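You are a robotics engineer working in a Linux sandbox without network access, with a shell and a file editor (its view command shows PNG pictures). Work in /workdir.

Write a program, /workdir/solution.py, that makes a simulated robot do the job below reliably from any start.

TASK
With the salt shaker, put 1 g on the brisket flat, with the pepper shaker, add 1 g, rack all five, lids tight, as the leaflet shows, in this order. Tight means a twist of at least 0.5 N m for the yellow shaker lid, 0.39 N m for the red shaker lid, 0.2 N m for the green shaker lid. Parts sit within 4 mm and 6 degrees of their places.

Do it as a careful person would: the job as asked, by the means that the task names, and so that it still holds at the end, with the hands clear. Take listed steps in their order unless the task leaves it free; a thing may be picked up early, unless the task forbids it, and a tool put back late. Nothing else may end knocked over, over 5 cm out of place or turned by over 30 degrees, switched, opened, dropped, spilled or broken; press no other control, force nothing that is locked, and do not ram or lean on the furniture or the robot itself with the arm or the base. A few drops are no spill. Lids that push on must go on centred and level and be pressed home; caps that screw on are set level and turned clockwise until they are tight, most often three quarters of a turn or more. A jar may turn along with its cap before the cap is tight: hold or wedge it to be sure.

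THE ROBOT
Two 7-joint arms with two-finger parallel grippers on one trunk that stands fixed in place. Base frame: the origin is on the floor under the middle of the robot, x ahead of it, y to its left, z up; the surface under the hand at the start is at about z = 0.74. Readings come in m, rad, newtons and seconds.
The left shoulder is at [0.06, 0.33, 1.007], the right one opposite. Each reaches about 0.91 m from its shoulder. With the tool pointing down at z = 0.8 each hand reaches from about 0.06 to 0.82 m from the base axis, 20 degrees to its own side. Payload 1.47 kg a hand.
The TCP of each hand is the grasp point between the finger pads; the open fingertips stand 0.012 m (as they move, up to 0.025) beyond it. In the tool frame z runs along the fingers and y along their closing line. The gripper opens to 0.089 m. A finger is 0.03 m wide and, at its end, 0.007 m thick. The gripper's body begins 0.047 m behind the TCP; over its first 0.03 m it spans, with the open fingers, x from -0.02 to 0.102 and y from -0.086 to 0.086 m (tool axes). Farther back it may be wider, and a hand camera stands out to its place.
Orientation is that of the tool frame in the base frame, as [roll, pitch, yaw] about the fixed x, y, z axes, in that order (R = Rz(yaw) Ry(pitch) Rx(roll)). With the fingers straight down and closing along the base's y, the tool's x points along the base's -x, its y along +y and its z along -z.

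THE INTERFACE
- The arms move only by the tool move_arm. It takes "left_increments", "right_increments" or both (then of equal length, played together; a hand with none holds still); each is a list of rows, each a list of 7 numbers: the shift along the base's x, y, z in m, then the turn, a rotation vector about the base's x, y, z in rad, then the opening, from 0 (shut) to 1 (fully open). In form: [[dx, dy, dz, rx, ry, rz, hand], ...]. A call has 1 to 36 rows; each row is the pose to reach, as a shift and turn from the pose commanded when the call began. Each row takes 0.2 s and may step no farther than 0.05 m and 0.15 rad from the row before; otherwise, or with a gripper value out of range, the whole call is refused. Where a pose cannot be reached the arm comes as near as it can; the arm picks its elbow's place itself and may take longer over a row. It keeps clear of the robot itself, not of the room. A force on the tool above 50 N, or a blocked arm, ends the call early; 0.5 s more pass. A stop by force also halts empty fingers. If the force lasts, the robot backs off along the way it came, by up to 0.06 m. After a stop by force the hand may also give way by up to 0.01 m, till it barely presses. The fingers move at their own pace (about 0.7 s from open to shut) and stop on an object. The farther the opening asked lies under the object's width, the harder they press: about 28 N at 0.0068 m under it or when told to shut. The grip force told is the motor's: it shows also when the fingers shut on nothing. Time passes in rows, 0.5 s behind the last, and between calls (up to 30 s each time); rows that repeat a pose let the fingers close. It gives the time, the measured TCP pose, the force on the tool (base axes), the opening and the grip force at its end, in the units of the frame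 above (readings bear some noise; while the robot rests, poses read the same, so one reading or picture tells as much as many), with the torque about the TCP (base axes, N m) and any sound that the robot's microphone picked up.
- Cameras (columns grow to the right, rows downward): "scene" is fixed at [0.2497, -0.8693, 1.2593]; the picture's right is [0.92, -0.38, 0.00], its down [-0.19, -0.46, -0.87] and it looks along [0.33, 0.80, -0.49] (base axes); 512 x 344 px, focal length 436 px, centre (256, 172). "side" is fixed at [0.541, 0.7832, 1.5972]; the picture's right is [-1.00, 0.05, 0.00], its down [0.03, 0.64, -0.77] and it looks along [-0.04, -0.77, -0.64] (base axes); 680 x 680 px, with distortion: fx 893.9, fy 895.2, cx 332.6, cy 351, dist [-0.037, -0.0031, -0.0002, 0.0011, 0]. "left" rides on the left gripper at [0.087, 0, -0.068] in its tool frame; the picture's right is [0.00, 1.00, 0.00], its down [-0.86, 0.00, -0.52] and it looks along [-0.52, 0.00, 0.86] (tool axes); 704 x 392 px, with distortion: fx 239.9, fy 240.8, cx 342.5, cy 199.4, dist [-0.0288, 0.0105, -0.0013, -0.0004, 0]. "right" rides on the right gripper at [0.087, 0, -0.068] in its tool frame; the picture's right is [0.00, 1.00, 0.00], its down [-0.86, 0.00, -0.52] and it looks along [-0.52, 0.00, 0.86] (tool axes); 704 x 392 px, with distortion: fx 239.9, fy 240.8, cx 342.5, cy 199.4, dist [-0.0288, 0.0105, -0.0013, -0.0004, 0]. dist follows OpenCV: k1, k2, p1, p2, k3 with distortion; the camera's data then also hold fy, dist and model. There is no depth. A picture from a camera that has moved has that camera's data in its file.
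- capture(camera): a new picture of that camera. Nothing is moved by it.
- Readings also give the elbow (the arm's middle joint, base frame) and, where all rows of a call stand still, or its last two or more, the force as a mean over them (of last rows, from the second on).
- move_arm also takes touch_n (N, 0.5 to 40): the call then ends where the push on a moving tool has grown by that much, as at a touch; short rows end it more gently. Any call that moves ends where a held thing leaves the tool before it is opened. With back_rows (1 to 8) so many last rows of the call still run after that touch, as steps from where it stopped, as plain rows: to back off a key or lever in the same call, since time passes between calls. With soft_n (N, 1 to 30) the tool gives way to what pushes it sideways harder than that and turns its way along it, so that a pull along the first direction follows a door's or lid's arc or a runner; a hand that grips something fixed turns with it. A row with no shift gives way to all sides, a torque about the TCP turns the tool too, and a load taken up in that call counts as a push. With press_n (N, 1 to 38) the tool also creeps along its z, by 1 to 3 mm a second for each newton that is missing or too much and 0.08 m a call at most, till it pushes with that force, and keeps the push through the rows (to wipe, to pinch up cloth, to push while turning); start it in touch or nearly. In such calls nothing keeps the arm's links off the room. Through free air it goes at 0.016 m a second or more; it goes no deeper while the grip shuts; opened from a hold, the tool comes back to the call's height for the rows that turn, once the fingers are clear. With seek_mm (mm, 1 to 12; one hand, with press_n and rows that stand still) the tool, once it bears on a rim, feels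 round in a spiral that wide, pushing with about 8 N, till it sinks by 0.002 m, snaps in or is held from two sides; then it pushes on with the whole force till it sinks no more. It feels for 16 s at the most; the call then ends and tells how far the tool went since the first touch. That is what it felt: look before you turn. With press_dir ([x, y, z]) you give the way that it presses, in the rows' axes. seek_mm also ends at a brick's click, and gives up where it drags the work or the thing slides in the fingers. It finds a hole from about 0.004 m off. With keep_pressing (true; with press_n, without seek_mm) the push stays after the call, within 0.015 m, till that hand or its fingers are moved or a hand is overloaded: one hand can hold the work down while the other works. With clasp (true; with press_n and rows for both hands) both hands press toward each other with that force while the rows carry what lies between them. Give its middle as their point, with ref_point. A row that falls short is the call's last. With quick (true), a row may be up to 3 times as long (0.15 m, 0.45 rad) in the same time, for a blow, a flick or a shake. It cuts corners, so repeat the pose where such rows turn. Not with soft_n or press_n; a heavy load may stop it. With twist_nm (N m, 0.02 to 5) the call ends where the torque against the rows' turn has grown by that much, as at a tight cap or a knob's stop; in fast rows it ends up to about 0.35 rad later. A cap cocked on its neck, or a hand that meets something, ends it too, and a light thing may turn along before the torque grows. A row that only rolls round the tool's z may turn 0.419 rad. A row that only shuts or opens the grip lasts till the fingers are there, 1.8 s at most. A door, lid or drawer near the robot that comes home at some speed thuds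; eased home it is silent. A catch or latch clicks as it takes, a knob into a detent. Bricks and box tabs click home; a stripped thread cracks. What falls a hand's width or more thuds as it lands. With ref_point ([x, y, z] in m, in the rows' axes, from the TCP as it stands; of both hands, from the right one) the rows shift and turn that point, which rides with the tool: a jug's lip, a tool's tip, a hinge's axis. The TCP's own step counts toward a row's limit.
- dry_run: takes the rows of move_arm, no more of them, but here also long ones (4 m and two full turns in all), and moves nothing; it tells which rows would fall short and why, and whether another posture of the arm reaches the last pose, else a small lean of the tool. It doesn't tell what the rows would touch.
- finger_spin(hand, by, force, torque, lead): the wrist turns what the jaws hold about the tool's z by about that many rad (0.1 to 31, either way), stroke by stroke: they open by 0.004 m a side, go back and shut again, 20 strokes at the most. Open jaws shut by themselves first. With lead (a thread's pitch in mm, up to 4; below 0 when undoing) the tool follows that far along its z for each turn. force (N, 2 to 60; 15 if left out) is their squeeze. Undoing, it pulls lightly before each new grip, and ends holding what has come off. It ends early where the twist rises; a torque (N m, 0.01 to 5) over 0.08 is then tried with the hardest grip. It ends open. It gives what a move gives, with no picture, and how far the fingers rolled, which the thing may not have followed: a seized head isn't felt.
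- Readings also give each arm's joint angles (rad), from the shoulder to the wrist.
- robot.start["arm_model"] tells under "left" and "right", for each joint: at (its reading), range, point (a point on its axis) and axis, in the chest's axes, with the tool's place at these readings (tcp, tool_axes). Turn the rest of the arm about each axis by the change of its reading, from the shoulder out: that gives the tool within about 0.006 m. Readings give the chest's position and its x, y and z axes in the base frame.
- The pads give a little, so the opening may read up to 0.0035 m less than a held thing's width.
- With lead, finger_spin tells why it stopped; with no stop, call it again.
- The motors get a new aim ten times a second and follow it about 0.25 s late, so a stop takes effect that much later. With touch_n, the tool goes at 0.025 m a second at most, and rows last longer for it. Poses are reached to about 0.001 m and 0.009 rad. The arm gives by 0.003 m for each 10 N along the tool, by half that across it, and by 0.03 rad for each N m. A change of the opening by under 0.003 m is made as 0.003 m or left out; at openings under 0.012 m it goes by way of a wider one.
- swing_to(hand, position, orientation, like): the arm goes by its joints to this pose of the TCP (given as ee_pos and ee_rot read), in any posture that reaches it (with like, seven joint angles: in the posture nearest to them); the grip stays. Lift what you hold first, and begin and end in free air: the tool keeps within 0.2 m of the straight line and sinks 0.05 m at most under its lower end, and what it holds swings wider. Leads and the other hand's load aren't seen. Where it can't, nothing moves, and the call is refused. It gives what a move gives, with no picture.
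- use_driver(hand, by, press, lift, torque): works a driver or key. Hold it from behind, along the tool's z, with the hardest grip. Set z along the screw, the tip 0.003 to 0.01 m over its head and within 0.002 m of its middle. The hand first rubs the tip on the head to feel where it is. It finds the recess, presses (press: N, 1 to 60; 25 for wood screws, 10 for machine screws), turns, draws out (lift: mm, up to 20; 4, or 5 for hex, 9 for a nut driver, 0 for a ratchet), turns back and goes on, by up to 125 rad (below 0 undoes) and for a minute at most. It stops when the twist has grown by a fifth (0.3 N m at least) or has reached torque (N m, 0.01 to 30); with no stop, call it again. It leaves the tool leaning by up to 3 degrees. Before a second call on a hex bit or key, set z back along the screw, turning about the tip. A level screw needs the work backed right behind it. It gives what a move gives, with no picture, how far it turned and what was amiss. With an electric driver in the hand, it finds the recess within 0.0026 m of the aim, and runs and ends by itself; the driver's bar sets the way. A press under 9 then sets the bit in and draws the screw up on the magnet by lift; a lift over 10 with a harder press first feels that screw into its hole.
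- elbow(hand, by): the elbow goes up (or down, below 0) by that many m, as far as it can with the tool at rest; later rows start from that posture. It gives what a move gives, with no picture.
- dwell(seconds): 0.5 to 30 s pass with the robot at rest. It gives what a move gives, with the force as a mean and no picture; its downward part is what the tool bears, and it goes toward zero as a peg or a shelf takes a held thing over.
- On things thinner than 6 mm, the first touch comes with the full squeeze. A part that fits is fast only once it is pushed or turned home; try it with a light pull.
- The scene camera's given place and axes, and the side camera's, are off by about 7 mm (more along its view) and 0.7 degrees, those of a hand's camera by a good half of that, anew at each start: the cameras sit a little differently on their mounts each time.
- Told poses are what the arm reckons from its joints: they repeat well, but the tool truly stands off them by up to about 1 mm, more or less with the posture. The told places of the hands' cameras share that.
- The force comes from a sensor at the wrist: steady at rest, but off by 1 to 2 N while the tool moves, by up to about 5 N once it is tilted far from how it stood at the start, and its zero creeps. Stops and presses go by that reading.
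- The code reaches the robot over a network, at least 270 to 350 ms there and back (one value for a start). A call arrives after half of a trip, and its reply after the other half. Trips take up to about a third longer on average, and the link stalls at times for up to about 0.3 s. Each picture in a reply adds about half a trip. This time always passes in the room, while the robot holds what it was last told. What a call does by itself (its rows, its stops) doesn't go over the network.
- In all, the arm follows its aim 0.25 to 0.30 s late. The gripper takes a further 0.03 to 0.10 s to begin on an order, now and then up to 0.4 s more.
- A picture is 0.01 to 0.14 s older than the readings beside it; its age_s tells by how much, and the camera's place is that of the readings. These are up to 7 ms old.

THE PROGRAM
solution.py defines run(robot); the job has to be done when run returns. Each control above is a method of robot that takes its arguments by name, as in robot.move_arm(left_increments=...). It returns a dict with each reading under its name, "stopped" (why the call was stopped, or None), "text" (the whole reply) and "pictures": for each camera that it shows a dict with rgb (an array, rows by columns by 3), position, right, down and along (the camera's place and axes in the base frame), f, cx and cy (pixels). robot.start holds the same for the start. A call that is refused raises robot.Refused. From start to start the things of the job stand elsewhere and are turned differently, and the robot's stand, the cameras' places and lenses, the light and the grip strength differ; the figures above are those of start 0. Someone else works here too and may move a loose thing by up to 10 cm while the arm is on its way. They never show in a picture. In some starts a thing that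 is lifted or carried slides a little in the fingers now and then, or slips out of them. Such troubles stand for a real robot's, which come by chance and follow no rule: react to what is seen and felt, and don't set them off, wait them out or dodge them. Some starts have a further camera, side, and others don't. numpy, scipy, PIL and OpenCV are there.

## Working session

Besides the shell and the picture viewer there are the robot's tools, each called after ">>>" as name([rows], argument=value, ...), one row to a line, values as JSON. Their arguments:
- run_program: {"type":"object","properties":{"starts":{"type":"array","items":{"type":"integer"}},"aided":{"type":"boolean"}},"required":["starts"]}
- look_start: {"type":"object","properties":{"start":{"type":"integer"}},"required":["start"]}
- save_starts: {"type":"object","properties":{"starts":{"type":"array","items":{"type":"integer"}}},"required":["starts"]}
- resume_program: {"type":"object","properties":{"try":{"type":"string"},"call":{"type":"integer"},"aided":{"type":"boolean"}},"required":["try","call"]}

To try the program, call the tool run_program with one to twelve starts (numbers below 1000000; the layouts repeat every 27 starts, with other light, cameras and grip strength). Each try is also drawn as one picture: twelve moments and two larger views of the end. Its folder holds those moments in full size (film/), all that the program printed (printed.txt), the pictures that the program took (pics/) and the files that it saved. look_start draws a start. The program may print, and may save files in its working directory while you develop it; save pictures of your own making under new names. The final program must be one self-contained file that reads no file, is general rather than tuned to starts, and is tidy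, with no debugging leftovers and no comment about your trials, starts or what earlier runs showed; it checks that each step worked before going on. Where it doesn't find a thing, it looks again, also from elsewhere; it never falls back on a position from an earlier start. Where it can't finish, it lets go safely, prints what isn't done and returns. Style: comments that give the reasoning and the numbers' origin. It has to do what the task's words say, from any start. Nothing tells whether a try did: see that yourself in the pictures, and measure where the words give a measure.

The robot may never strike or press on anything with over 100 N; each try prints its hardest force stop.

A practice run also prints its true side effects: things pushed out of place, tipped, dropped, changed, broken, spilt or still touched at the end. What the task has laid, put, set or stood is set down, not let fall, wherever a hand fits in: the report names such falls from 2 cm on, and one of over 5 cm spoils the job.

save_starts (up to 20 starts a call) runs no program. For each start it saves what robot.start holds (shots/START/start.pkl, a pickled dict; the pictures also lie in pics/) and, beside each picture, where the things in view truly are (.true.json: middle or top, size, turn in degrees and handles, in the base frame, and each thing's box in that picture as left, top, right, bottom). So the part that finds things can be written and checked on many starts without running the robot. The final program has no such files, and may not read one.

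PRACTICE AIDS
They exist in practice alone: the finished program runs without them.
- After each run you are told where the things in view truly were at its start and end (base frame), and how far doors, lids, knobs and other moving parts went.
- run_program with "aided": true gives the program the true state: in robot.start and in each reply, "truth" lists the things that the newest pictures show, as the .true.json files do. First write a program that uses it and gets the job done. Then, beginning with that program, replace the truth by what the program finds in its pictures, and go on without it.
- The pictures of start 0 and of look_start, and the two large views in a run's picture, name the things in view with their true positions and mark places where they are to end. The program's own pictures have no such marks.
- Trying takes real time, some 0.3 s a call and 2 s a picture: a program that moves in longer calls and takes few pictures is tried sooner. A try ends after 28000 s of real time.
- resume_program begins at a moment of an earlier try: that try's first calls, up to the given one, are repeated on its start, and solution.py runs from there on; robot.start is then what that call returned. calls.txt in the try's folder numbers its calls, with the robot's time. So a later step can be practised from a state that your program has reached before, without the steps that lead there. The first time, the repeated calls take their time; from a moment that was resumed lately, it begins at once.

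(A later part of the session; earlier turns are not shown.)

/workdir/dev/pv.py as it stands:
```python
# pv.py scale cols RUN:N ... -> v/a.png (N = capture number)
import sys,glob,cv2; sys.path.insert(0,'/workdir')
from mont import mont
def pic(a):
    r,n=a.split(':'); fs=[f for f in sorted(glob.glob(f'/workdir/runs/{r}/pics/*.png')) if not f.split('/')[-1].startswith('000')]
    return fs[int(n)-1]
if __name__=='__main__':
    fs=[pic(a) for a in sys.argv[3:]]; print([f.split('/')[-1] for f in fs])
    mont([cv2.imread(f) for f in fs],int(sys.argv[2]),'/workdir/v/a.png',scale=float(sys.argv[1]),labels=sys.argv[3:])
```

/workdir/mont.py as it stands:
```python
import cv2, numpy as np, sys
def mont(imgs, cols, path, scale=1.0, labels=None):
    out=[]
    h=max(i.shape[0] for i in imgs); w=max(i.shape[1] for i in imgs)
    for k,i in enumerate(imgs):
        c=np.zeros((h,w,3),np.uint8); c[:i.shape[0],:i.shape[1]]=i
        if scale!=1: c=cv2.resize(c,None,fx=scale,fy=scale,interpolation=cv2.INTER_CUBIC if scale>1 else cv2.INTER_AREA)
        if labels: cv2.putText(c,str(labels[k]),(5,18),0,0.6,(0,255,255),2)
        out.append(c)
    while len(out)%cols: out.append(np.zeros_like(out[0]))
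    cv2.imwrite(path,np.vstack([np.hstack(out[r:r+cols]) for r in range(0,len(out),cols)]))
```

```bash
cd /workdir && cat src/p2_scene.py src/p3_arm.py
```

```text
# ---------------------------------------------------------------- what stands where

COARSE = Grid(0.005)
LEVEL_STEP = 0.01
LEVELS = BENCH + LEVEL_STEP * np.arange(36)
# The task gives the hand cameras' seats as off by some 4 mm and 0.4 degrees.
MOUNT_SPREAD = np.tile([0.004] * 3 + [0.4 * DEG] * 3, 2)


def score_of(track):
    return sum(sighting.quality for sighting in track)


def middle_of(track):
    return np.average([s.top for s in track], axis=0, weights=[s.doubt ** -2 for s in track])


def tracks_in(seen):
    """Group sightings that agree within 18 mm (uncalibrated cameras), best first.

    False ones, such as the leaflet's drawings, fall elsewhere from each viewpoint and stay alone.
    """
    tracks = []
    while seen:
        tops = np.array([s.top for s in seen])
        close = length(tops[:, None] - tops) < 0.018
        members = close[np.argmax(close @ [s.quality for s in seen])]
        tracks.append(list({tuple(s.told_place): s for s, member in zip(seen, members) if member}.values()))
        seen = [s for s, member in zip(seen, members) if not member]
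    return sorted((track for track in tracks if len(track) > 1), key=score_of, reverse=True)


def caddy_fit(slots, known):
    """The caddy's (x, y, yaw) from things seen at its slots, leaving out those over 6 mm off; or None.

    Its known yaw counts for as much as two rings would, unless it has clearly been turned.
    """
    for count in range(len(slots), 1, -1):
        for chosen in combinations(slots, count):
            # A racked shaker has 2 mm of play, so a bare ring counts for more.
            weights = np.array([1.0 if thing.kind == "ring" else 0.1 for thing in chosen])
            model = np.array([complex(*RING_PLACES[thing.colour]) for thing in chosen])
            seen = np.array([complex(*thing.top[:2]) for thing in chosen])
            model_middle, seen_middle = (np.average(z, weights=weights) for z in (model, seen))
            pointer = np.sum(weights * (seen - seen_middle) * np.conj(model - model_middle))
            if known is not None and abs(wrap(np.angle(pointer) - known[2])) < 3 * DEG:
                pointer += 2 * 0.04 ** 2 * np.exp(1j * known[2])
            middle = seen_middle - pointer / abs(pointer) * model_middle
            if np.abs(middle + pointer / abs(pointer) * model - seen).max() < 0.006:
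                return np.array([middle.real, middle.imag, np.angle(pointer)])
    return None


class Scene:
    """What is known of the bench: the parts, the caddy, the brisket and the room that is left."""

    def __init__(self):
        self.things = {(kind, colour): Thing(kind, colour) for kind in SIZES for colour in COLOURS}
        self.caddy = self.meat = self.room = None
        self.mounts = {hand: np.zeros(6) for hand in HANDS}
        self.tracks, self.open_tracks = [], {}

    def host_of(self, thing):
        return self.things["ring" if thing.kind == "shaker" else "shaker", thing.colour]

    def parts(self):
        return [t for t in self.things.values() if t.kind != "ring" and t.top is not None]

    def exposed(self):
        """The things on the bench and in the caddy whose tops lie open."""
        covered = [self.host_of(thing) for thing in self.things.values() if thing.placed]
        return [thing for thing in self.things.values() if not thing.held and thing not in covered]

    def seat_of(self, thing):
        """Where a part's top is to end."""
        host = self.host_of(thing).top
        return at_height(host, CADDY_FLOOR + thing.height) if thing.kind == "shaker" else host + LID_CROWN * UP

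    @staticmethod
    def height_of(thing):
        return RING_TOP if thing.kind == "ring" else thing.top[2] if thing.placed else BENCH + thing.height

    def calibrate(self):
        """Find the cameras' seats for which the sightings of each thing agree best."""
        tracks = [track for track in self.tracks if len(track) > 1]
        if not tracks:
            return
        seen = [sighting for track in tracks for sighting in track]
        owner = np.repeat(np.arange(len(tracks)), [len(track) for track in tracks])
        weight = np.array([1 / sighting.doubt for sighting in seen])

        def misfit(x):
            xy = traced(seen, dict(zip(HANDS, x.reshape(2, 6))))[:, :2]
            middles = np.array([np.bincount(owner, c * weight ** 2) for c in xy.T]) / np.bincount(owner, weight ** 2)
            return np.r_[((xy - middles.T[owner]) * weight[:, None]).ravel(), x / MOUNT_SPREAD]

        best = least_squares(misfit, np.concatenate([self.mounts[hand] for hand in HANDS]), loss="soft_l1",
                             x_scale=MOUNT_SPREAD, max_nfev=10).x
        self.mounts = dict(zip(HANDS, best.reshape(2, 6)))
        for sighting, top in zip(seen, traced(seen, self.mounts)):
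            sighting.top = top

    def take_in(self, views, fallen=False):
        """Find everything afresh in pictures from all round; returns the names of what was not found.

        With `fallen`, shakers that do not show upright are looked for on their sides.
        """
        exposed = [thing for thing in self.exposed() if not thing.faint]
        found, sieves = {}, {}
        for thing in exposed:
            look = (thing.colour in TINS, thing.placed)
            if thing.kind != "shaker" or look not in sieves:
                tracks = tracks_in([s for view in views for s in search(view, thing, self.height_of(thing))])
                if thing.kind == "shaker":
                    # From some sides an empty ring passes for a sieve.
                    sieves[look] = [track for track in tracks if thing.placed or self.caddy is None
                                    or self.beside_caddy(middle_of(track)) > 0]
                elif tracks:
                    found[thing] = tracks[0]
        found.update(self._tell_apart([thing for thing in exposed if thing.kind == "shaker"], sieves, views))
        self.tracks += found.values()
        self.open_tracks = {}
        self.calibrate()
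        for view in views:
            view.mount(self.mounts[view.hand])
        for thing, track in found.items():
            thing.top, thing.lying = middle_of(track), None
        lost = [thing for thing in exposed if thing not in found and thing.kind != "ring"]
        missing = [thing.name for thing in lost if not (fallen and self._find_fallen(views, thing, lost))]
        if not self._place_caddy(list(found)):
            missing.append("caddy")
        lid = self.things["lid", "black"]
        if lid.faint and not any(self._shows_lid(view, lid) for view in views):
            missing.append(lid.name)
        if not self.find_meat(views) and self.meat is None:
            missing.append("brisket")
        if not missing:
            self._map_room(views)
        return missing

    def _find_fallen(self, views, thing, lost):
        if thing.kind != "shaker" or thing.placed or self.room is None:
            return False
        floor = COARSE.at(BENCH)
        # It lies near where it left the hand, on bare bench; the bench's dark edge is at x = 0.3.
        allowed = ((length(floor - thing.top) < 0.3) & (self.room[..., 2] > 0.01) & (self.beside_caddy(floor) > 0.01)
                   & (floor[..., 0] > 0.32))
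        fit = find_lying(views, thing, [part for part in self.parts() if part not in lost], allowed)
        if fit:
            thing.top, thing.lying = fit
        return bool(fit)

    @staticmethod
    def _tell_apart(shakers, sieves, views):
        """Share the sieves out among the shakers by their size and the colours of the labels below."""
        bodies = {}
        for track, (tin, placed) in sorted(((track, look) for look in sieves for track in sieves[look]),
                                           key=lambda pair: -score_of(pair[0])):
            body = Thing("shaker", TINS[0] if tin else JARS[0], middle_of(track), placed=placed)
            if all(length((body.top - other.top) * LEVEL) > 0.04 for other in bodies):
                bodies[body] = track
        worth = np.zeros((len(shakers), len(bodies)))
        for column, (body, track) in enumerate(bodies.items()):
            nearer = [[other for other in bodies if len(bodies[other]) > 2
                       and length(other.top - view.place) < length(body.top - view.place)] for view in views]
            votes = sum(label_votes(view, body, view.clear_above(BENCH, others)) for view, others in zip(views, nearer))
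            for row, shaker in enumerate(shakers):
                if (shaker.radius, shaker.placed) == (body.radius, body.placed):
                    share = votes[COLOURS.index(shaker.colour)] / (votes.sum() + 0.2)
                    worth[row, column] = min(2.4 * score_of(track) / len(views), 1) + 2 * share
        tracks = list(bodies.values())
        return {shakers[row]: tracks[column] for row, column in zip(*linear_sum_assignment(worth, maximize=True))
                if worth[row, column] > 0.6}

    def _place_caddy(self, seen):
        """Fit the caddy to what was seen of it; what it holds unseen goes along."""
        caddy = caddy_fit([thing for thing in seen if thing.kind == "ring" or thing.placed], self.caddy)
        if caddy is None:
            return False
        self.caddy = caddy
        for thing in self.things.values():
            slot = ring_top(caddy, thing.colour)
            if thing.kind == "ring" and (thing not in seen or length(thing.top - slot) > 0.006):
                thing.top = slot
            elif thing.placed and thing not in seen and length((thing.top - slot) * LEVEL) > 0.006:
                thing.top = at_height(slot, thing.top[2])
        return True

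    def find_meat(self, views):
        """Take the brisket's place from the view that looks most steeply down on all of it."""
        seen = [(view, meat_sighting(view, view.clear_above(MEAT_TOP, self.parts()))) for view in views]
        seen = [(length((meat - view.place) * LEVEL), meat) for view, meat in seen if meat is not None]
        if seen:
            self.meat = min(seen, key=lambda pair: pair[0])[1]
        return bool(seen)

    def watch(self, view):
        """Bring what one more picture shows up to date; returns the things seen in it."""
        seen = {}
        # Coloured things first: they tell where the caddy has taken the look-alike sieves.
        for sieves in (False, True):
            for thing in self.exposed():
                sighting = self._follow(view, thing) if (thing.kind == "shaker") == sieves else None
                if sighting:
                    if thing not in self.open_tracks or length(sighting.top - thing.top) > 0.003:
                        self.open_tracks[thing] = []
                        self.tracks.append(self.open_tracks[thing])
                    self.open_tracks[thing].append(sighting)
                    seen[thing], thing.top = sighting, sighting.top
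            self._place_caddy(list(seen))
        self.calibrate()
        view.mount(self.mounts[view.hand])
        for thing, sighting in seen.items():
            thing.top = traced([sighting], self.mounts)[0]
            if thing.kind == "lid" and thing.placed:
                self.host_of(thing).top = at_height(thing.top, self.host_of(thing).top[2])
        self._place_caddy(list(seen))
        lid = self.things["lid", "black"]
        return list(seen) + [lid] * (lid.faint and not lid.held and self._shows_lid(view, lid))

    def _shows_lid(self, view, lid):
        """Does a plain face show in the lid's place, where else its shaker's sieve would?"""
        towards = view.place - lid.top
        return bool(length(towards * LEVEL) < towards[2]
                    and face_fits(view, lid, lid.top, view.clear_above(lid.top[2], self.parts())))

    def _follow(self, view, thing):
        """See a thing where it was; if that place is in plain view and empty, look round it."""
        towards = view.place - thing.top
        if length(towards * LEVEL) > 1.7 * towards[2] or thing.lying is not None or thing.faint and thing.kind == "lid":
            return None
        mask = view.clear_above(thing.top[2], self.parts())
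        visible = np.mean(view.sample(mask, view.pixels(thing.top + thing.radius * spokes(24))))
        sighting = sighting_at(view, thing, thing.top, mask, expected=True) if visible > 0.55 else None
        if sighting or visible < 0.8 or thing.faint:
            return sighting
        # A loose thing may be moved by 0.1 m.  Racked sieves look alike, so they only sway.
        reach = 0.02 if thing.kind == "shaker" and thing.placed else 0.13
        others = [t for t in self.parts() if t is not thing and t.kind == thing.kind and not t.held]
        found = [s for s in search(view, thing, thing.top[2]) if length(s.top - thing.top) < reach
                 and all(length((s.top - other.top) * LEVEL) > 0.035 for other in others)]
        return max(found, key=lambda s: s.quality, default=None)

    def beside_caddy(self, points):
        local = (points * LEVEL - at_height(self.caddy, 0)) @ turn(self.caddy[2] * UP)
        return solid_gap(*np.moveaxis(np.abs(local[..., :2]) - CADDY_HALF, -1, 0))

    def _map_room(self, views):
        """Map all else that stands about: space is free where some camera saw bare bench through it."""
        carved = 19  # levels, up to 0.18 m over the bench; the cameras pass too near the higher ones
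        floor = COARSE.at(BENCH)
        free = np.zeros(floor.shape[:2] + (len(LEVELS),), bool)
        shown = np.zeros(floor.shape[:2], bool)
        for view in views:
            wood = bare_bench(view)
            shown |= view.sample(cv2.erode(view.clear_above(BENCH, self.parts()), None, iterations=4),
                                 view.pixels(floor)) > 0
            for k in range(carved):
                free[..., k] |= view.sample(wood, view.pixels(COARSE.at(LEVELS[k]))) > 0
        # Between the robot and x = 0.38 there is only the bench's front edge.
        explained = (floor[..., 0] < 0.38) | (self.beside_caddy(floor) < 0.012)
        for thing in self.parts():
            explained |= thing.gap(COARSE.at(thing.top[2])) < 0.010
        footprint = ndimage.binary_opening(shown & ~free[..., 0] & ~explained, np.ones((3, 3)))
        solid = footprint[..., None] & ~free
        solid[..., carved:] = ndimage.binary_opening(solid[..., carved - 1], np.ones((8, 8)))[..., None]
        # No bench shows through the air over the pan, which reaches 0.18 m from the brisket's middle.
        pan = length((floor - self.meat) * LEVEL) < 0.19
        solid[pan] &= LEVELS <= MEAT_TOP + 0.001
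        # Nor through that over the wide leaflets at the back, which lean away by 1 for each 1.6 up.
        leaflet = ndimage.binary_opening(footprint, np.ones((8, 30)))
        leaflet = ndimage.binary_dilation(leaflet, iterations=3) & footprint & ~pan
        front = np.where(leaflet, floor[..., 0], np.inf).min(0)
        leaflet &= front > 0.7
        solid[leaflet] &= LEVELS < (BENCH + 0.025 + 1.7 * (floor[..., 0] - front))[leaflet, None]
        self.room = ndimage.distance_transform_edt(~solid, sampling=(COARSE.step, COARSE.step, LEVEL_STEP))
        # The erosion has widened every thing by some 4 mm.
        self.room = np.float32(np.where(solid, -0.004, self.room + 0.002))

    def clearance(self, points, ignore=()):
        """Least distance from these points to anything that stands on the bench."""
        level = np.clip(np.rint((points[:, 2] - BENCH) / LEVEL_STEP).astype(int), 0, len(LEVELS) - 1)
        low = points[points[:, 2] <= max(BENCH + 0.15, points[:, 2].min())]  # no part is taller than 0.12 m
        middle, spread = (low.max(0) + low.min(0)) / 2, np.ptp(low, axis=0) / 2
        gaps = [self.room[(*COARSE.cells(points), level)].min(),
                solid_gap(self.beside_caddy(low), low[:, 2] - RING_TOP).min()]
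        for thing in self.parts():
            if not thing.held and thing not in ignore and np.all(np.abs(thing.top - middle)[:2] < spread[:2] + 0.13):
                gaps.append(thing.gap(low).min())
        return min(gaps)


# ---------------------------------------------------------------- the arms

ROW_STEP, ROW_TWIST = 0.04, 0.14  # a little under the limits of a row


class Chain:
    """An arm's joints, to tell beforehand which poses it reaches with room to spare."""

    def __init__(self, model, chest):
        self.rest = np.array(model["at"])
        self.points, self.axes = np.array(model["point"]) + chest, unit(np.array(model["axis"]))
        self.tcp = np.array(model["tcp"]) + chest
        self.tool = Rotation.from_matrix(np.array(model["tool_axes"]).T).as_matrix()
        self.low, self.high = np.array(model["range"]).T + [[0.2], [-0.2]]
        # The elbow is straight at 0.4 rad; near there the arm may flip over and jam.
        self.low[3] = 0.78

    def _links(self, joints):
        spin, shift = np.tile(np.eye(3), (len(joints), 1, 1)), np.zeros((len(joints), 3))
        points, axes = [], []
        for point, axis, angles in zip(self.points, self.axes, (joints - self.rest).T):
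            points.append(spin @ point + shift)
            axes.append(spin @ axis)
            spin = spin @ turn(angles[:, None] * axis)
            shift = points[-1] - spin @ point
        return np.array(points), np.array(axes), spin @ self.tcp + shift, spin @ self.tool

    def forward(self, joints):
        """TCPs, tool axes and Jacobians for rows of joint angles; a radian weighs as much as 0.3 m."""
        points, axes, tcp, tool = self._links(joints)
        return tcp, tool, np.concatenate([np.cross(axes, tcp - points), 0.3 * axes], -1).transpose(1, 2, 0)

    def wrist_points(self, joints):
        """Points on the housing of the sixth joint, which hangs low behind a hand that lies nearly level."""
        points, axes, _, _ = self._links(joints[None])
        return cylinder_points(points[5, 0] + 0.095 * axes[5, 0], 0.045, 0.19, axes[5, 0])

    def solve(self, poses):
        """Joint angles for each pose, elbow up, and whether they reach it."""
        positions, frames = (np.array(part) for part in zip(*poses))
        outward = unit((positions - 0.25 * frames[:, :, 2] - self.points[0]) * LEVEL)
        joints = np.tile([0.0, 0.2, 0.0, 1.6, 0.0, 1.2, 0.0], (len(poses), 1))
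        joints[:, 0] = azimuth_of(outward) * np.sign(self.axes[0, 2])
        forearm = np.sign(self.axes[4] @ (self.points[5] - self.points[3]))
        joints[:, 4] = 1.6 * forearm * np.cross(outward, frames[:, :, 2])[:, 2]
        joints[:, 5] -= 1.4 * np.arcsin(np.clip(np.sum(frames[:, :, 2] * outward, 1), -1, 1))
        _, now, jacobian = self.forward(joints)
        joints[:, 6] = np.arctan2(np.sum(np.cross(now[:, :, 0], frames[:, :, 0]) * jacobian[:, 3:, 6] / 0.3, 1),
                                  np.sum(now[:, :, 0] * frames[:, :, 0], 1))
        for count in range(30):
            tcp, now, jacobian = self.forward(joints)
            error = np.c_[positions - tcp, 0.15 * np.cross(now, frames, axis=1).sum(-1)]
            # The spare joint's worth goes to keeping the elbow over the line from shoulder to wrist.
            tidy = -0.3 * (count < 20) * joints * (np.arange(7) == 2)
            wanted = error / np.maximum(length(error) / 0.12, 1)[:, None] - np.einsum("nij,nj->ni", jacobian, tidy)
            pull = np.linalg.solve(jacobian @ jacobian.transpose(0, 2, 1) + 3e-4 * np.eye(6), wanted[..., None])
            joints = np.clip(joints + tidy + np.einsum("nij,ni->nj", jacobian, pull[..., 0]), self.low, self.high)
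        # With the wrist nearly straight, joints 5 and 7 whirl round and run into their ends.
        return joints, (length(error) < 0.0015) & (joints[:, 5] > 0.3)

    def follows(self, poses):
        """Are all these neighbouring poses reached, with no joint having to go the long way round?"""
        joints, reached = self.solve(poses)
        return reached.all() and np.all(np.abs(np.diff(joints, axis=0)) < 1.5)


class Arm:
    """One arm: its moves, its readings and what it holds."""

    def __init__(self, robot, hand):
        self.robot, self.hand, self.reply = robot, hand, robot.start
        self.chain = Chain(robot.start["arm_model"][hand], np.array(robot.start["chest position"]))
        self.shoulder = self.chain.points[0]
        side = np.sign(self.shoulder[1])
        self.rest_pose = self.shoulder * LEVEL + (0.30, 0.22 * side, 1.06), tool_axes(0.5 * side, 0.0)
        self.resting = False
        self.aim, self.opening = self.pose, FULL_OPEN
        self.load = self.grasp = self.lean = None  # the thing held, its top in the tool frame, the tool's lean to it
        self.way_out = []
        self.gains = self.zero = None

    def reading(self, name):
        return np.array(self.reply[f"{self.hand}_{name}"], float)

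    @property
    def pose(self):
        return self.reading("ee_pos"), Rotation.from_euler("xyz", self.reading("ee_rot")).as_matrix()

    @property
    def width(self):
        return float(self.reading("gripper_width"))

    def view(self, mount, reply=None):
        picture = (reply or self.robot.capture(camera=self.hand))["pictures"][self.hand]
        view = View(picture, self.hand, self.pose, self.width, mount, self.gains)
        self.gains = view.gains if self.gains is None else 0.8 * self.gains + 0.2 * view.gains
        return view

    def _increments(self, rows):
        increments, last = [], np.zeros(3)
        for (position, axes), opening in rows:
            # Past half a turn the rotation vector has to grow on, not to jump to the other side.
            rotvec = rotvec_of(axes @ self.aim[1].T)
            last = min(rotvec, rotvec - 2 * np.pi * unit(rotvec), key=lambda v: length(v - last))
            increments.append(np.r_[position - self.aim[0], last, opening / FULL_OPEN].tolist())
        return {f"{self.hand}_increments": increments}

    def _check_load(self):
        if self.load:
            self.load.top = posed(self.grasp, self.pose)
            if self.width < 2 * self.load.radius - 0.010:
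                raise Trouble(f"the {self.forget_load().name} slipped out of the fingers")

    def forget_load(self):
        thing, self.load = self.load, None
        thing.held = False
        if not thing.placed:
            thing.top = at_height(thing.top, BENCH + thing.height)
        return thing

    def play(self, rows, **options):
        """Run rows of (pose, opening).  Tells whether a touch ended them; any other stop is Trouble."""
        while rows:
            # A call takes 36 rows, and its turns have to stay under half a turn.
            turns = np.array([length(rotvec_of(pose[1] @ self.aim[1].T)) for pose, _ in rows[:36]])
            count = np.argmax(np.append(turns, np.pi) > 2.9)
            batch, rows = rows[:count], rows[count:]
            self.reply = self.robot.move_arm(**self._increments(batch), **options)
            self.aim, self.opening = batch[-1]
            short = "out of reach" in self.reply["text"]
            if short or self.reply["stopped"]:
                self.aim = self.pose
            self._check_load()
            if short or self.reply["stopped"] and "touch_n" not in options:
                raise Trouble(f"the {self.hand} arm stopped: {self.reply['stopped'] or 'out of reach'}")
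            if self.reply["stopped"]:
                return True
        return False

    def move(self, path, opening=None, step=ROW_STEP, twist=ROW_TWIST, pressing=False, **options):
        """Go through poses in straight lines, resting a row after each leg so that no corner is cut.

        In free air the way is reckoned from the measured pose, which makes up for the servos'
        offset.  While pressing it is reckoned from the last aim, which keeps the push.
        """
        if not pressing:
            self.aim = self.pose
        poses = []
        for start, end in zip([self.aim] + path, path):
            leg = between(start, end, step, twist)
            poses += leg + [end] * (len(leg) > 1 or end is path[-1])
        return self.play([(pose, self.opening if opening is None else opening) for pose in poses], **options)

    def can_follow(self, path):
        """Ask the robot whether it would get along these poses from the posture it is in."""
        self.aim = self.pose
        rows = [(pose, self.opening) for pose in along([self.aim] + path, 0.2, 0.7)]
        return "would fall short" not in self.robot.dry_run(**self._increments(rows))["text"]

    def grip(self, opening):
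        self.play([(self.aim, opening)])

    def swing(self, pose):
        joints, _ = self.chain.solve([pose])
        self.reply = self.robot.swing_to(hand=self.hand, position=pose[0].tolist(), like=joints[0].tolist(),
                                         orientation=Rotation.from_matrix(pose[1]).as_euler("xyz").tolist())
        self.aim = self.pose
        if self.reply["stopped"]:
            raise Trouble(f"the {self.hand} arm stopped: {self.reply['stopped']}")

    def _felt(self, count):
        """Force and moment in the tool's axes, as a mean of so many readings at rest."""
        felt = []
        for k in range(count):
            if k:
                self.reply = self.robot.dwell(seconds=0.5)
            felt.append(np.array([self.reading("ft_force"), self.reading("moment")]) @ self.pose[1])
        return np.mean(felt, axis=0)

    def tare(self, count=1):
        self.zero = self._felt(count)

    def wrench(self, point, count=1):
        """The force on the tool and its moment about a point, as grown since the tare."""
        force, moment = (self._felt(count) - self.zero) @ self.pose[1].T
        return force, moment + np.cross(self.pose[0] - point, force)
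```

```bash
cd /workdir && cat src/p4_plan.py; cat dev/t_land.py; ls runs | tail -30
```

```text
# ---------------------------------------------------------------- choosing how to hold and carry

HOVER = 0.965  # TCP height for travel: the fingertips pass over the skewers
CARRY = CADDY_FLOOR + 0.12  # a carried thing's foot passes 16 mm over the racked lids
ASIDE = 0.07  # from this far back the camera sees past what the hand holds
PINCH = 0.016  # a thing's axis passes the pads this far behind their tips
PLAY = 0.012  # the fingers open this much wider than the thing
AZIMUTH_STEP = 15 * DEG
LEANS = np.array([0, 15, 25, 35, 45, 52]) * DEG
SCREW_LEANS = LEANS[:4]
SIDE_LEANS = np.array([65, 55]) * DEG
# Holds on a lying shaker that keep the camera off the bench both before and after it is stood
# up: the camera's side (degrees from the sieve), the lean, the pads' distance from the sieve.
LYING_HOLDS = [(0, -25, 0.045), (0, -25, 0.033), (0, -15, 0.04), (180, 45, 0.045), (180, 45, 0.033), (180, 35, 0.033)]

# A jar tilted by 14 degrees bears on both sides of its ring (4 mm of play, 22 mm deep).
WEDGE_TILT = 13 * DEG
WEDGE_TWIST = 57 * DEG
# The fingers must close along the tilt, or the lid works out of them; they start ahead of it.
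WEDGE_LEAD = 18 * DEG

SHAKING_TILT = 145 * DEG
SHAKING_HEIGHT = MEAT_TOP + 0.14
SHAKING_STROKE = 0.05


@dataclass(eq=False)
class Hold:
    """A way to hold an upright thing at some place, and to come and go."""
    arm: Arm
    thing: Thing
    lean: float
    azimuth: float
    grasp: np.ndarray
    retreat: float
    inserting: bool
    cost: float

    def pose(self, top, rise=0.0, back=0.0):
        axes = tool_axes(self.azimuth, self.lean)
        return top - axes @ self.grasp + rise * UP - back * heading(self.azimuth), axes

    def route(self, top):
        """Poses from the thing's place up to the travelling height."""
        seat = self.pose(top)
        over = CARRY - (top[2] - self.thing.height)
        hover = self.pose(top, max(over, HOVER - seat[0][2]), self.retreat)
        if self.inserting:
            return [seat, self.pose(top, over), self.pose(top, over, self.retreat), hover]
        tips = posed(hand_points(2 * self.thing.radius), seat)[:, 2].min()
        highest = top[2] + self.thing.radius * (self.thing.lying is not None)
        return [seat, self.pose(top, min(highest - tips, 0.045) + 0.014), hover]


def grasp_of(thing, lean, depth=0.018):
    """Where a thing's top is to sit in the tool frame; the pads pinch a shaker `depth` under it."""
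    if thing.kind == "lid":
        # The pads' lowest corner stays 2.5 mm over the bench, or reaches 3 mm under a lid on its jar.
        depth = thing.height - PINCH * np.cos(lean) - PAD_HALF * np.sin(lean) + (0.003 if thing.placed else -0.0025)
    return (fingertip(2 * thing.radius) - PINCH) * UP + depth * up_in_tool(lean)


def load_points(thing, grasp, lean):
    return cylinder_points(grasp, thing.radius, thing.height, up_in_tool(lean))


def tightness(gap):
    """Cost of passing something closely: nothing from 20 mm on, and forbidden under 2 mm."""
    return np.inf if gap < 0.002 else 5 * max(0.0, 1 - gap / 0.02) ** 2


def wedged(pose, top, way, tilt, twist):
    """The pose that holds a racked jar's lid once the jar is tilted that way and the lid twisted."""
    foot = at_height(top, CADDY_FLOOR)
    pose = spun(spun(pose, foot, -twist * UP), foot + 0.02 * way, tilt * np.cross(UP, way))
    return shifted(pose, -0.003 * way * tilt / WEDGE_TILT)  # the foot slides back to the ring's wall


def tipping(meat, lean, azimuth, sense):
    """Poses that roll a tin from upright to mouth down, with its stream aimed at the meat all along."""
    # The grains scatter 35 mm round a point 12 mm ahead of this aim and 10 mm to its side.
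    aim, poses = meat - 0.012 * heading(azimuth) + 0.010 * sense * heading(azimuth + np.pi / 2), []
    for share in np.linspace(0, 1, 31):
        axes = tool_axes(azimuth, lean + share * (SHAKING_TILT - 2 * lean)) @ turn(sense * share * np.pi * UP)
        height = HOVER + min(1.0, 1.5 * share) * (SHAKING_HEIGHT - HOVER)
        # The grains land 0.095 m along the tin's axis from the fingers.
        poses.append((at_height(aim - 0.095 * axes @ up_in_tool(lean), height), axes))
    return poses


class Planner:
    """Chooses hands, leans and paths that the arms reach and that pass clear of everything."""

    def __init__(self, scene, arms):
        self.scene, self.arms = scene, arms

    def gap(self, poses, points, ignore=()):
        return self.scene.clearance(np.concatenate([posed(points, pose) for pose in poses]), ignore)

    def holds(self, arm, thing, top, leans, inserting=False, depth=0.018, every=False):
        """The cheaper ways (or every way) for an arm to hold a thing with its top here."""
        radial = azimuth_of(top - arm.shoulder)
        holds = [Hold(arm, thing, lean, radial + k * AZIMUTH_STEP,
                      arm.grasp if arm.load is thing else grasp_of(thing, lean, depth), retreat, inserting,
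                      0.12 * abs(k) + 3 * retreat)
                 for lean in leans for k in range(-8, 9) for retreat in ((ASIDE,) if inserting else (0.0, ASIDE))]
        routes = [hold.route(top) for hold in holds]
        joints, reached = arm.chain.solve([pose for route in routes for pose in route])
        reached = reached.reshape(len(holds), -1).all(1)
        joints = joints.reshape(len(holds), -1, 7)
        ignore = (thing, self.scene.host_of(thing)) if inserting or thing.placed else (thing,)
        kept, best = [], dict.fromkeys(leans, np.inf)
        for k in sorted(np.flatnonzero(reached), key=lambda k: holds[k].cost):
            hold, route = holds[k], routes[k]
            # The wrist is 0.25 m behind the TCP and has to keep away from the trunk.
            if not every and hold.cost > best[hold.lean] + 0.5 or posed(-0.25 * UP, route[-1])[0] < 0.2:
                continue
            upper = route[1:2] + along(route[1:], 0.025, ROW_TWIST)
            hand = hand_points(2 * thing.radius + PLAY)
            gap = min(self.gap(between(route[1], route[0], 0.025, ROW_TWIST) + upper, hand, ignore),
                      self.gap(upper, load_points(thing, hold.grasp, hold.lean), ignore),
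                      self.scene.clearance(arm.chain.wrist_points(joints[k, 0]), ignore))
            elbow = joints[k, :, 3]
            hold.cost += tightness(gap) + 2 * max(0.0, 1.0 - elbow.min()) + 3 * max(0.0, elbow.max() - 2.6)
            if np.isfinite(hold.cost):
                kept.append(hold)
                best[hold.lean] = min(best[hold.lean], hold.cost)
        return sorted(kept, key=lambda hold: hold.cost)

    def carry(self, arm, load, start, end, ignore=()):
        """A path for a loaded hand: straight if that is clear, else higher or nearer the robot."""
        points = np.concatenate([hand_points(0.05), load])
        for shift in ((0, 0, 0), (0, 0, 0.06), (-0.08, 0, 0.06), (-0.16, 0, 0.0), (-0.16, 0, 0.06)):
            path = [shifted(start, shift), shifted(end, shift), end] if any(shift) else [end]
            poses = along([start] + path, 0.02, ROW_TWIST)
            needed = min(0.012, self.gap([start, end], points, ignore) - 0.002)
            if self.gap(poses, points, ignore) > needed and arm.chain.follows(poses[::2]):
                return path
        return None

    def transfer(self, thing, goal, inserting, busy):
        """The best hold to take a thing by so that the same hand can put it at the goal; or None."""
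        pairs = []
        for arm in self.arms:
            picks = self.holds(arm, thing, thing.top, LEANS)
            leans = sorted({pick.lean for pick in picks})
            places = self.holds(arm, thing, goal, leans, inserting) if leans else []
            # Upright holds are the surest, and a change of hands takes time.
            pairs += [(pick.cost + place.cost + 3 * pick.lean ** 2 + 0.5 * pick.lean + 0.4 * (arm is not busy)
                       + 0.2 * abs(pick.azimuth - place.azimuth), pick, place)
                      for pick, place in product(picks, places)
                      if pick.lean == place.lean and abs(pick.azimuth - place.azimuth) < 2.4]
        for _, pick, place in sorted(pairs, key=lambda pair: pair[0])[:12]:
            if self.carry(pick.arm, load_points(thing, pick.grasp, pick.lean), pick.route(thing.top)[-1],
                          place.route(goal)[-1], (thing,)):
                return pick
        return None

    def placing(self, arm, goal, inserting):
        """The best hold for the arm's load at the goal and the path to its hovering pose; or None."""
        now = azimuth_of(np.cross(UP, arm.pose[1][:, 1]))
        holds = self.holds(arm, arm.load, goal, [arm.lean], inserting)
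        for hold in sorted(holds, key=lambda hold: hold.cost + 0.2 * abs(wrap(hold.azimuth - now)))[:8]:
            route = hold.route(goal)
            path = self.carry(arm, load_points(arm.load, arm.grasp, arm.lean), arm.pose, route[-1])
            if path and arm.can_follow(path + route[::-1]):
                return hold, path
        return None

    def room_at(self, thing, spot):
        """The gap that would be left round a thing standing here."""
        return self.scene.clearance(at_height(spot, BENCH + 0.005)[None], (thing,)) - thing.radius

    def free_spots(self, thing, near):
        """Places for a thing's top where it would stand apart from all else, the near and roomy first."""
        spots = [np.array([x, y, BENCH + thing.height])
                 for x, y in product(np.arange(0.42, 0.70, 0.025), np.arange(-0.3, 0.31, 0.025))]
        rooms = [self.room_at(thing, spot) for spot in spots]
        costs = [length((spot - near) * LEVEL) + 8 * max(0.0, 0.04 - room) for spot, room in zip(spots, rooms)]
        return [spots[k] for k in np.argsort(costs) if rooms[k] > 0.015]

    def side_hold(self, tin, top):
        """The best hold on the side of a tin standing here from which it can be tipped; or None."""
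        arm = min(self.arms, key=lambda arm: length(arm.shoulder - self.scene.meat))
        holds = [hold for hold in self.holds(arm, tin, top, SIDE_LEANS, depth=0.045, every=True) if hold.cost < 3.2]
        holds.sort(key=lambda hold: hold.cost + 6 * (SIDE_LEANS[0] - hold.lean))
        return next((hold for hold in holds[:12]
                     if any(self.seasonings(arm, tin, hold.grasp, hold.lean, hold.route(top)[-1]))), None)

    def lying_hold(self, shaker):
        """The best hold across a lying shaker from which the hand can stand it up; or None.

        The wrist has to be over the sieve's end, so that it ends up above the bench.
        """
        holds = []
        for arm, (side, lean, depth) in product(self.arms, LYING_HOLDS):
            azimuth, lean = shaker.lying + side * DEG, lean * DEG
            # With the axis 11 mm behind the tips, the pads' corners stay 4 mm over the bench.
            grasp = (fingertip(2 * shaker.radius) - 0.011) * UP + depth * shaker.axis @ tool_axes(azimuth, lean)
            hold = Hold(arm, shaker, lean, azimuth, grasp, 0.0, False, 0.0)
            route = hold.route(shaker.top)
            hold.cost = tightness(self.gap(route[:1] + along(route, 0.02, ROW_TWIST),
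                                           hand_points(2 * shaker.radius + 1.5 * PLAY), (shaker,)))
            if np.isfinite(hold.cost) and arm.chain.follows(route) and posed(-0.25 * UP, route[-1])[0] > 0.2:
                holds.append(hold)
        return min(holds, key=lambda hold: hold.cost, default=None)

    def seasonings(self, arm, tin, grasp, lean, start):
        """Ways to season from this pose: the path over the meat, and the poses that tip the tin there."""
        load = load_points(tin, grasp, lean)
        # Held across the arm's line, the wrist stays bent and has its half turn to give.
        side = np.sign(np.cross(start[0] - arm.shoulder, start[1][:, 2])[2])
        for across in (60, 45, 75, 90):
            azimuth = azimuth_of(self.scene.meat - arm.shoulder) + side * across * DEG
            poses = tipping(self.scene.meat, lean, azimuth, side)
            if (self.gap(poses[::2], np.concatenate([hand_points(0.05), load]), (tin,)) > 0.015
                    and arm.chain.follows(poses[::3])):
                path = self.carry(arm, load, start, poses[0], (tin,))
                if path:
                    yield path, poses

    def screwing(self, lid):
        """How to screw a racked jar's lid down; or None.

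        Gives the hold to wedge the jar by, the azimuths between which strokes can run, and
        the way to tilt the jar.
        """
        options = []
        for arm in self.arms:
            holds = self.holds(arm, lid, lid.top, SCREW_LEANS, every=True)
            for lean in SCREW_LEANS:
                fan = {round((hold.azimuth - holds[0].azimuth) / AZIMUTH_STEP): hold
                       for hold in holds[::-1] if hold.lean == lean}
                for (k, hold), side in product(fan.items(), (1, -1)):
                    low = high = k
                    while high - low < 10 and (low - 1 in fan or high + 1 in fan):
                        low, high = (low - 1, high) if low - 1 in fan and (k - low < 5 or high + 1 not in fan) else (
                            low, high + 1)
                    way = heading(hold.azimuth + side * np.pi / 2 - WEDGE_LEAD)
                    # The wedging push meets the bench 0.08 m from the jar; the caddy must not tip.
                    support = sum(self.scene.beside_caddy(lid.top + way * np.arange(0.005, 0.09, 0.01)[:, None]) < 0)
                    if high - low >= 2 and support >= 5:
                        cost = 0.5 * hold.cost + 2.5 * lean + 0.4 * (9 - support) + 8 / (high - low)
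                        options.append((cost, hold, (fan[high].azimuth, fan[low].azimuth), way))
        best, least = None, np.inf
        for cost, hold, span, way in sorted(options, key=lambda option: option[0]):
            if cost >= least:
                break
            poses = [wedged(hold.pose(lid.top), lid.top, way, tilt, twist)
                     for tilt in (0.0, 1.15 * WEDGE_TILT) for twist in np.linspace(0, WEDGE_TWIST, 4)]
            points = np.concatenate([hand_points(2 * lid.radius), load_points(lid, hold.grasp, hold.lean)])
            cost += tightness(self.gap(poses, points, (lid, self.scene.host_of(lid))))
            if cost < least and hold.arm.chain.solve(poses)[1].all():
                best, least = (hold, span, way), cost
        return best

    def can_swing(self, arm, pose):
        """Does the hand pass well clear of everything if the joints go straight to this pose?"""
        joints = np.linspace(arm.reading("joint angles"), arm.chain.solve([pose])[0][0], 16)
        poses = list(zip(*arm.chain.forward(joints)[:2]))
        return self.scene.room is None or self.gap(poses, hand_points(FULL_OPEN)) > 0.025

    @staticmethod
    def viewpoint(arm, point, azimuths, distance, lean):
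        """The first pose within reach that looks at a point along one of these azimuths; or None."""
        poses = [(at_height(point - distance * heading(azimuth), 1.0), tool_axes(azimuth, lean))
                 for azimuth in azimuths]
        return next((pose for pose, reached in zip(poses, arm.chain.solve(poses)[1]) if reached), None)


import sys,glob,cv2,json,re,numpy as np
sys.path.insert(0,'/workdir'); sys.path.insert(0,'/workdir/dev')
from scipy import ndimage
from pv import pic
import solution as S
P=[]
for d in sorted(glob.glob('/workdir/runs/029_*')):
    L=open(d+'/log.txt').read(); col=re.search(r'DOSE colour (\w+)',L)[1]; ns=[int(x) for x in re.findall(r'DOSE closeup (\d+)',L)]
    r=d.split('/')[-1]
    if col!='white' or '124' in r: continue
    st={s['n']:s for s in map(json.loads,open(d+'/state.txt')) if 'n' in s}
    def view(n):
        f=pic(f'{r}:{n}'); j=json.load(open(f[:-4]+'.json')); j['rgb']=cv2.imread(f)[...,::-1]; s=st[n]
        return S.View(j,'right',tuple(map(np.array,s['pose'])),s['width'],np.array(s['mounts']['right']),None),s
    (a,s),(b,_)=view(ns[1]),view(ns[5]); meat=np.array(s['meat'])
    g=np.stack(np.meshgrid(np.arange(-120,121)*5e-4,np.arange(-160,161)*5e-4,[0],indexing='ij'),-1)[:,:,0]+meat
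    A,B=[v.sample(v.rgb[...,1],v.pixels(g)) for v in (a,b)]
    s_=cv2.GaussianBlur(B-A,(0,0),0.8); s_-=cv2.GaussianBlur(s_,(0,0),6); pk=(s_==ndimage.maximum_filter(s_,3))&(s_>18)
    pts=(g[pk]-meat)[:,:2]
    tcp=np.array(eval(re.search(r'p(\[.*?\]).*quick',L)[1]))/1e3; u=(meat-tcp)[:2]; u/=np.linalg.norm(u); v=np.array([u[1],-u[0]])
    q=pts@np.c_[u,v]*1e3; P.append(q)
    print(r,len(pts),'meat',meat.round(3),'az',round(np.degrees(np.arctan2(u[1],u[0]))),'xy',(pts.mean(0)*1e3).round(),'along,right',q.mean(0).round(),q.std(0).round())
v=np.full((500,500,3),255,np.uint8)
for q,c in zip(P,[(255,0,0),(0,160,0),(0,0,255),(0,0,0),(200,0,200)]):
    for x,y in q: cv2.circle(v,(int(250+y*4),int(250-x*4)),2,c,-1)
cv2.drawMarker(v,(250,250),(0,0,0),0,60); cv2.imwrite('/workdir/v/a.png',v)
027_start129
027_start131
028_start113
028_start124
028_start125
028_start126
029_start108
029_start113
029_start117
029_start124
029_start125
029_start126
029_start127
029_start152
029_start179
029_start206
029_start233
029_start260
030_start233
030_start243
030_start245
030_start248
030_start251
030_start252
030_start256
030_start259
030_start261
030_start262
030_start264
030_start266
```

```bash
cd /workdir && for d in runs/030_*; do echo "$d $(grep -h 'DOSE colour' $d/log.txt) | $(grep -h 'DOSE weights' $d/log.txt | sed 's/.*median//; s/wall.*//' | tr '\n' ' ') | $(grep -h 'DOSE shaken' $d/log.txt | awk '{printf "%s ",$3}') | $(grep -h 'DOSE closeup' $d/log.txt | awk '{printf "%s ",$3}')"; done; cat dev/t_cnt2.py; cat dev/pv.py
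```

```text
runs/030_start233 DOSE colour black |  1.09   | 1 6 25 25  | 15 16 21 22 41 42 
runs/030_start243 DOSE colour white |  1.825   1.785   | 1 3 14  | 15 16 21 22 27 28 33 34 
runs/030_start245 DOSE colour black |  1.125   1.02   | 1 6 25  | 15 16 21 22 27 28 33 34 
runs/030_start248 DOSE colour white |  1.82   1.78   | 1 3 14  | 19 20 25 26 31 32 37 38 
runs/030_start251 DOSE colour black |  1.09   1.03   | 1 6 25  | 15 16 21 22 27 28 33 34 
runs/030_start252 DOSE colour white |  1.795   1.79   | 1 3 14  | 19 20 25 26 31 32 37 38 
runs/030_start256 DOSE colour black |  1.09   1.025   | 1 6 25  | 19 20 25 26 31 32 37 38 
runs/030_start259 DOSE colour black |  1.09   1.03   | 1 6 25  | 15 16 35 36 41 42 47 48 
runs/030_start261 DOSE colour white |  1.77   1.76   | 1 3 14  | 15 16 21 22 27 28 33 34 
runs/030_start262 DOSE colour white |  1.84   1.76   | 1 3 14  | 15 16 21 22 27 28 33 34 
runs/030_start264 DOSE colour white |  1.85   1.79   | 1 3 14  | 15 16 21 22 28 29 34 35 
runs/030_start266 DOSE colour black |  1.09   1.025   | 1 6 25  | 19 20 25 26 31 32 37 38 
import sys,glob,cv2,json,re,numpy as np
sys.path.insert(0,'/workdir'); sys.path.insert(0,'/workdir/dev')
from scipy import ndimage
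from pv import pic
def contrast(a,b,col):
    ch=1 if col=='white' else 2
    ga,gb=[(x[...,ch].astype(np.float32)/255)**2.2*255 if LIN else x[...,ch].astype(np.float32) for x in (a,b)]
    w=np.eye(2,3,dtype=np.float32)
    m=np.zeros(ga.shape,np.uint8); m[:240]=1
    try: _,w=cv2.findTransformECC(cv2.medianBlur(gb,5),cv2.medianBlur(ga,5),w,cv2.MOTION_EUCLIDEAN,(3,50,1e-5),m,3)
    except cv2.error: pass
    if np.abs(w[:,2]).max()>4: w=np.eye(2,3,dtype=np.float32)
    ga=cv2.warpAffine(ga,w,ga.shape[::-1],flags=cv2.INTER_CUBIC+cv2.WARP_INVERSE_MAP,borderMode=cv2.BORDER_REPLICATE)
    return ga,gb
LIN=False
for d in sorted(glob.glob('/workdir/runs/029_*')):
    L=open(d+'/log.txt').read(); col=re.search(r'DOSE colour (\w+)',L)[1]; ns=[int(x) for x in re.findall(r'DOSE closeup (\d+)',L)]
    W=[np.array(eval(x)) for x in re.findall(r'DOSE weights (\[.*?\])',L)]
    r=d.split('/')[-1]; res=[]
    if len(ns)>=8 and '124' not in r:
        k=1
        ims=[cv2.imread(pic(f'{r}:{n}')) for n in ns[k::2]]
        unit=None
        for j in range(1,len(ims)):
            ga,gb=contrast(ims[0],ims[j],col)
            roi=np.zeros(ga.shape,bool)
            if col=='white': roi[110:300,262:440]=1
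            elif j<4: roi[70:240,300:560]=1
            else: roi[40:262,130:660]=1
            out=np.zeros(ga.shape,bool); out[40:100,250:450]=1
            if col=='black': out[:]=0; out[60:240,20:110]=1
            g=gb[out].mean()/ga[out].mean(); df=(gb/g-ga) if col=='white' else (1-gb/g/np.maximum(ga,1))*100
            s=cv2.GaussianBlur(df,(0,0),0.7); s0=s-cv2.medianBlur(s.astype(np.float32),5)*0
            sd=1.48*np.median(np.abs(s[out]-np.median(s[out])))
            pk=(s==ndimage.maximum_filter(s,3))&(s>max(4.5*sd,5))&roi
            blob=ndimage.binary_dilation(s>max(4*sd,4),iterations=2)&roi
            lab,n=ndimage.label(blob); sums=ndimage.sum(df,lab,np.arange(1,n+1)); cnt=ndimage.sum(pk,lab,np.arange(1,n+1))
            if unit is None: unit=np.mean(np.sort(sums[cnt==1])[:int(0.95*(cnt==1).sum())])
            res.append((int(pk.sum()),int(sums.sum()/unit)))
    print(r,col,res,'medians',[round(float(np.median(w)),3) for w in W],'mad',[round(float(1.48*np.median(abs(w-np.median(w)))),3) for w in W])
# pv.py scale cols RUN:N ... -> v/a.png (N = capture number)
import sys,glob,cv2; sys.path.insert(0,'/workdir')
from mont import mont
def pic(a):
    r,n=a.split(':'); fs=[f for f in sorted(glob.glob(f'/workdir/runs/{r}/pics/*.png')) if not f.split('/')[-1].startswith('000')]
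    return fs[int(n)-1]
if __name__=='__main__':
    fs=[pic(a) for a in sys.argv[3:]]; print([f.split('/')[-1] for f in fs])
    mont([cv2.imread(f) for f in fs],int(sys.argv[2]),'/workdir/v/a.png',scale=float(sys.argv[1]),labels=sys.argv[3:])
```

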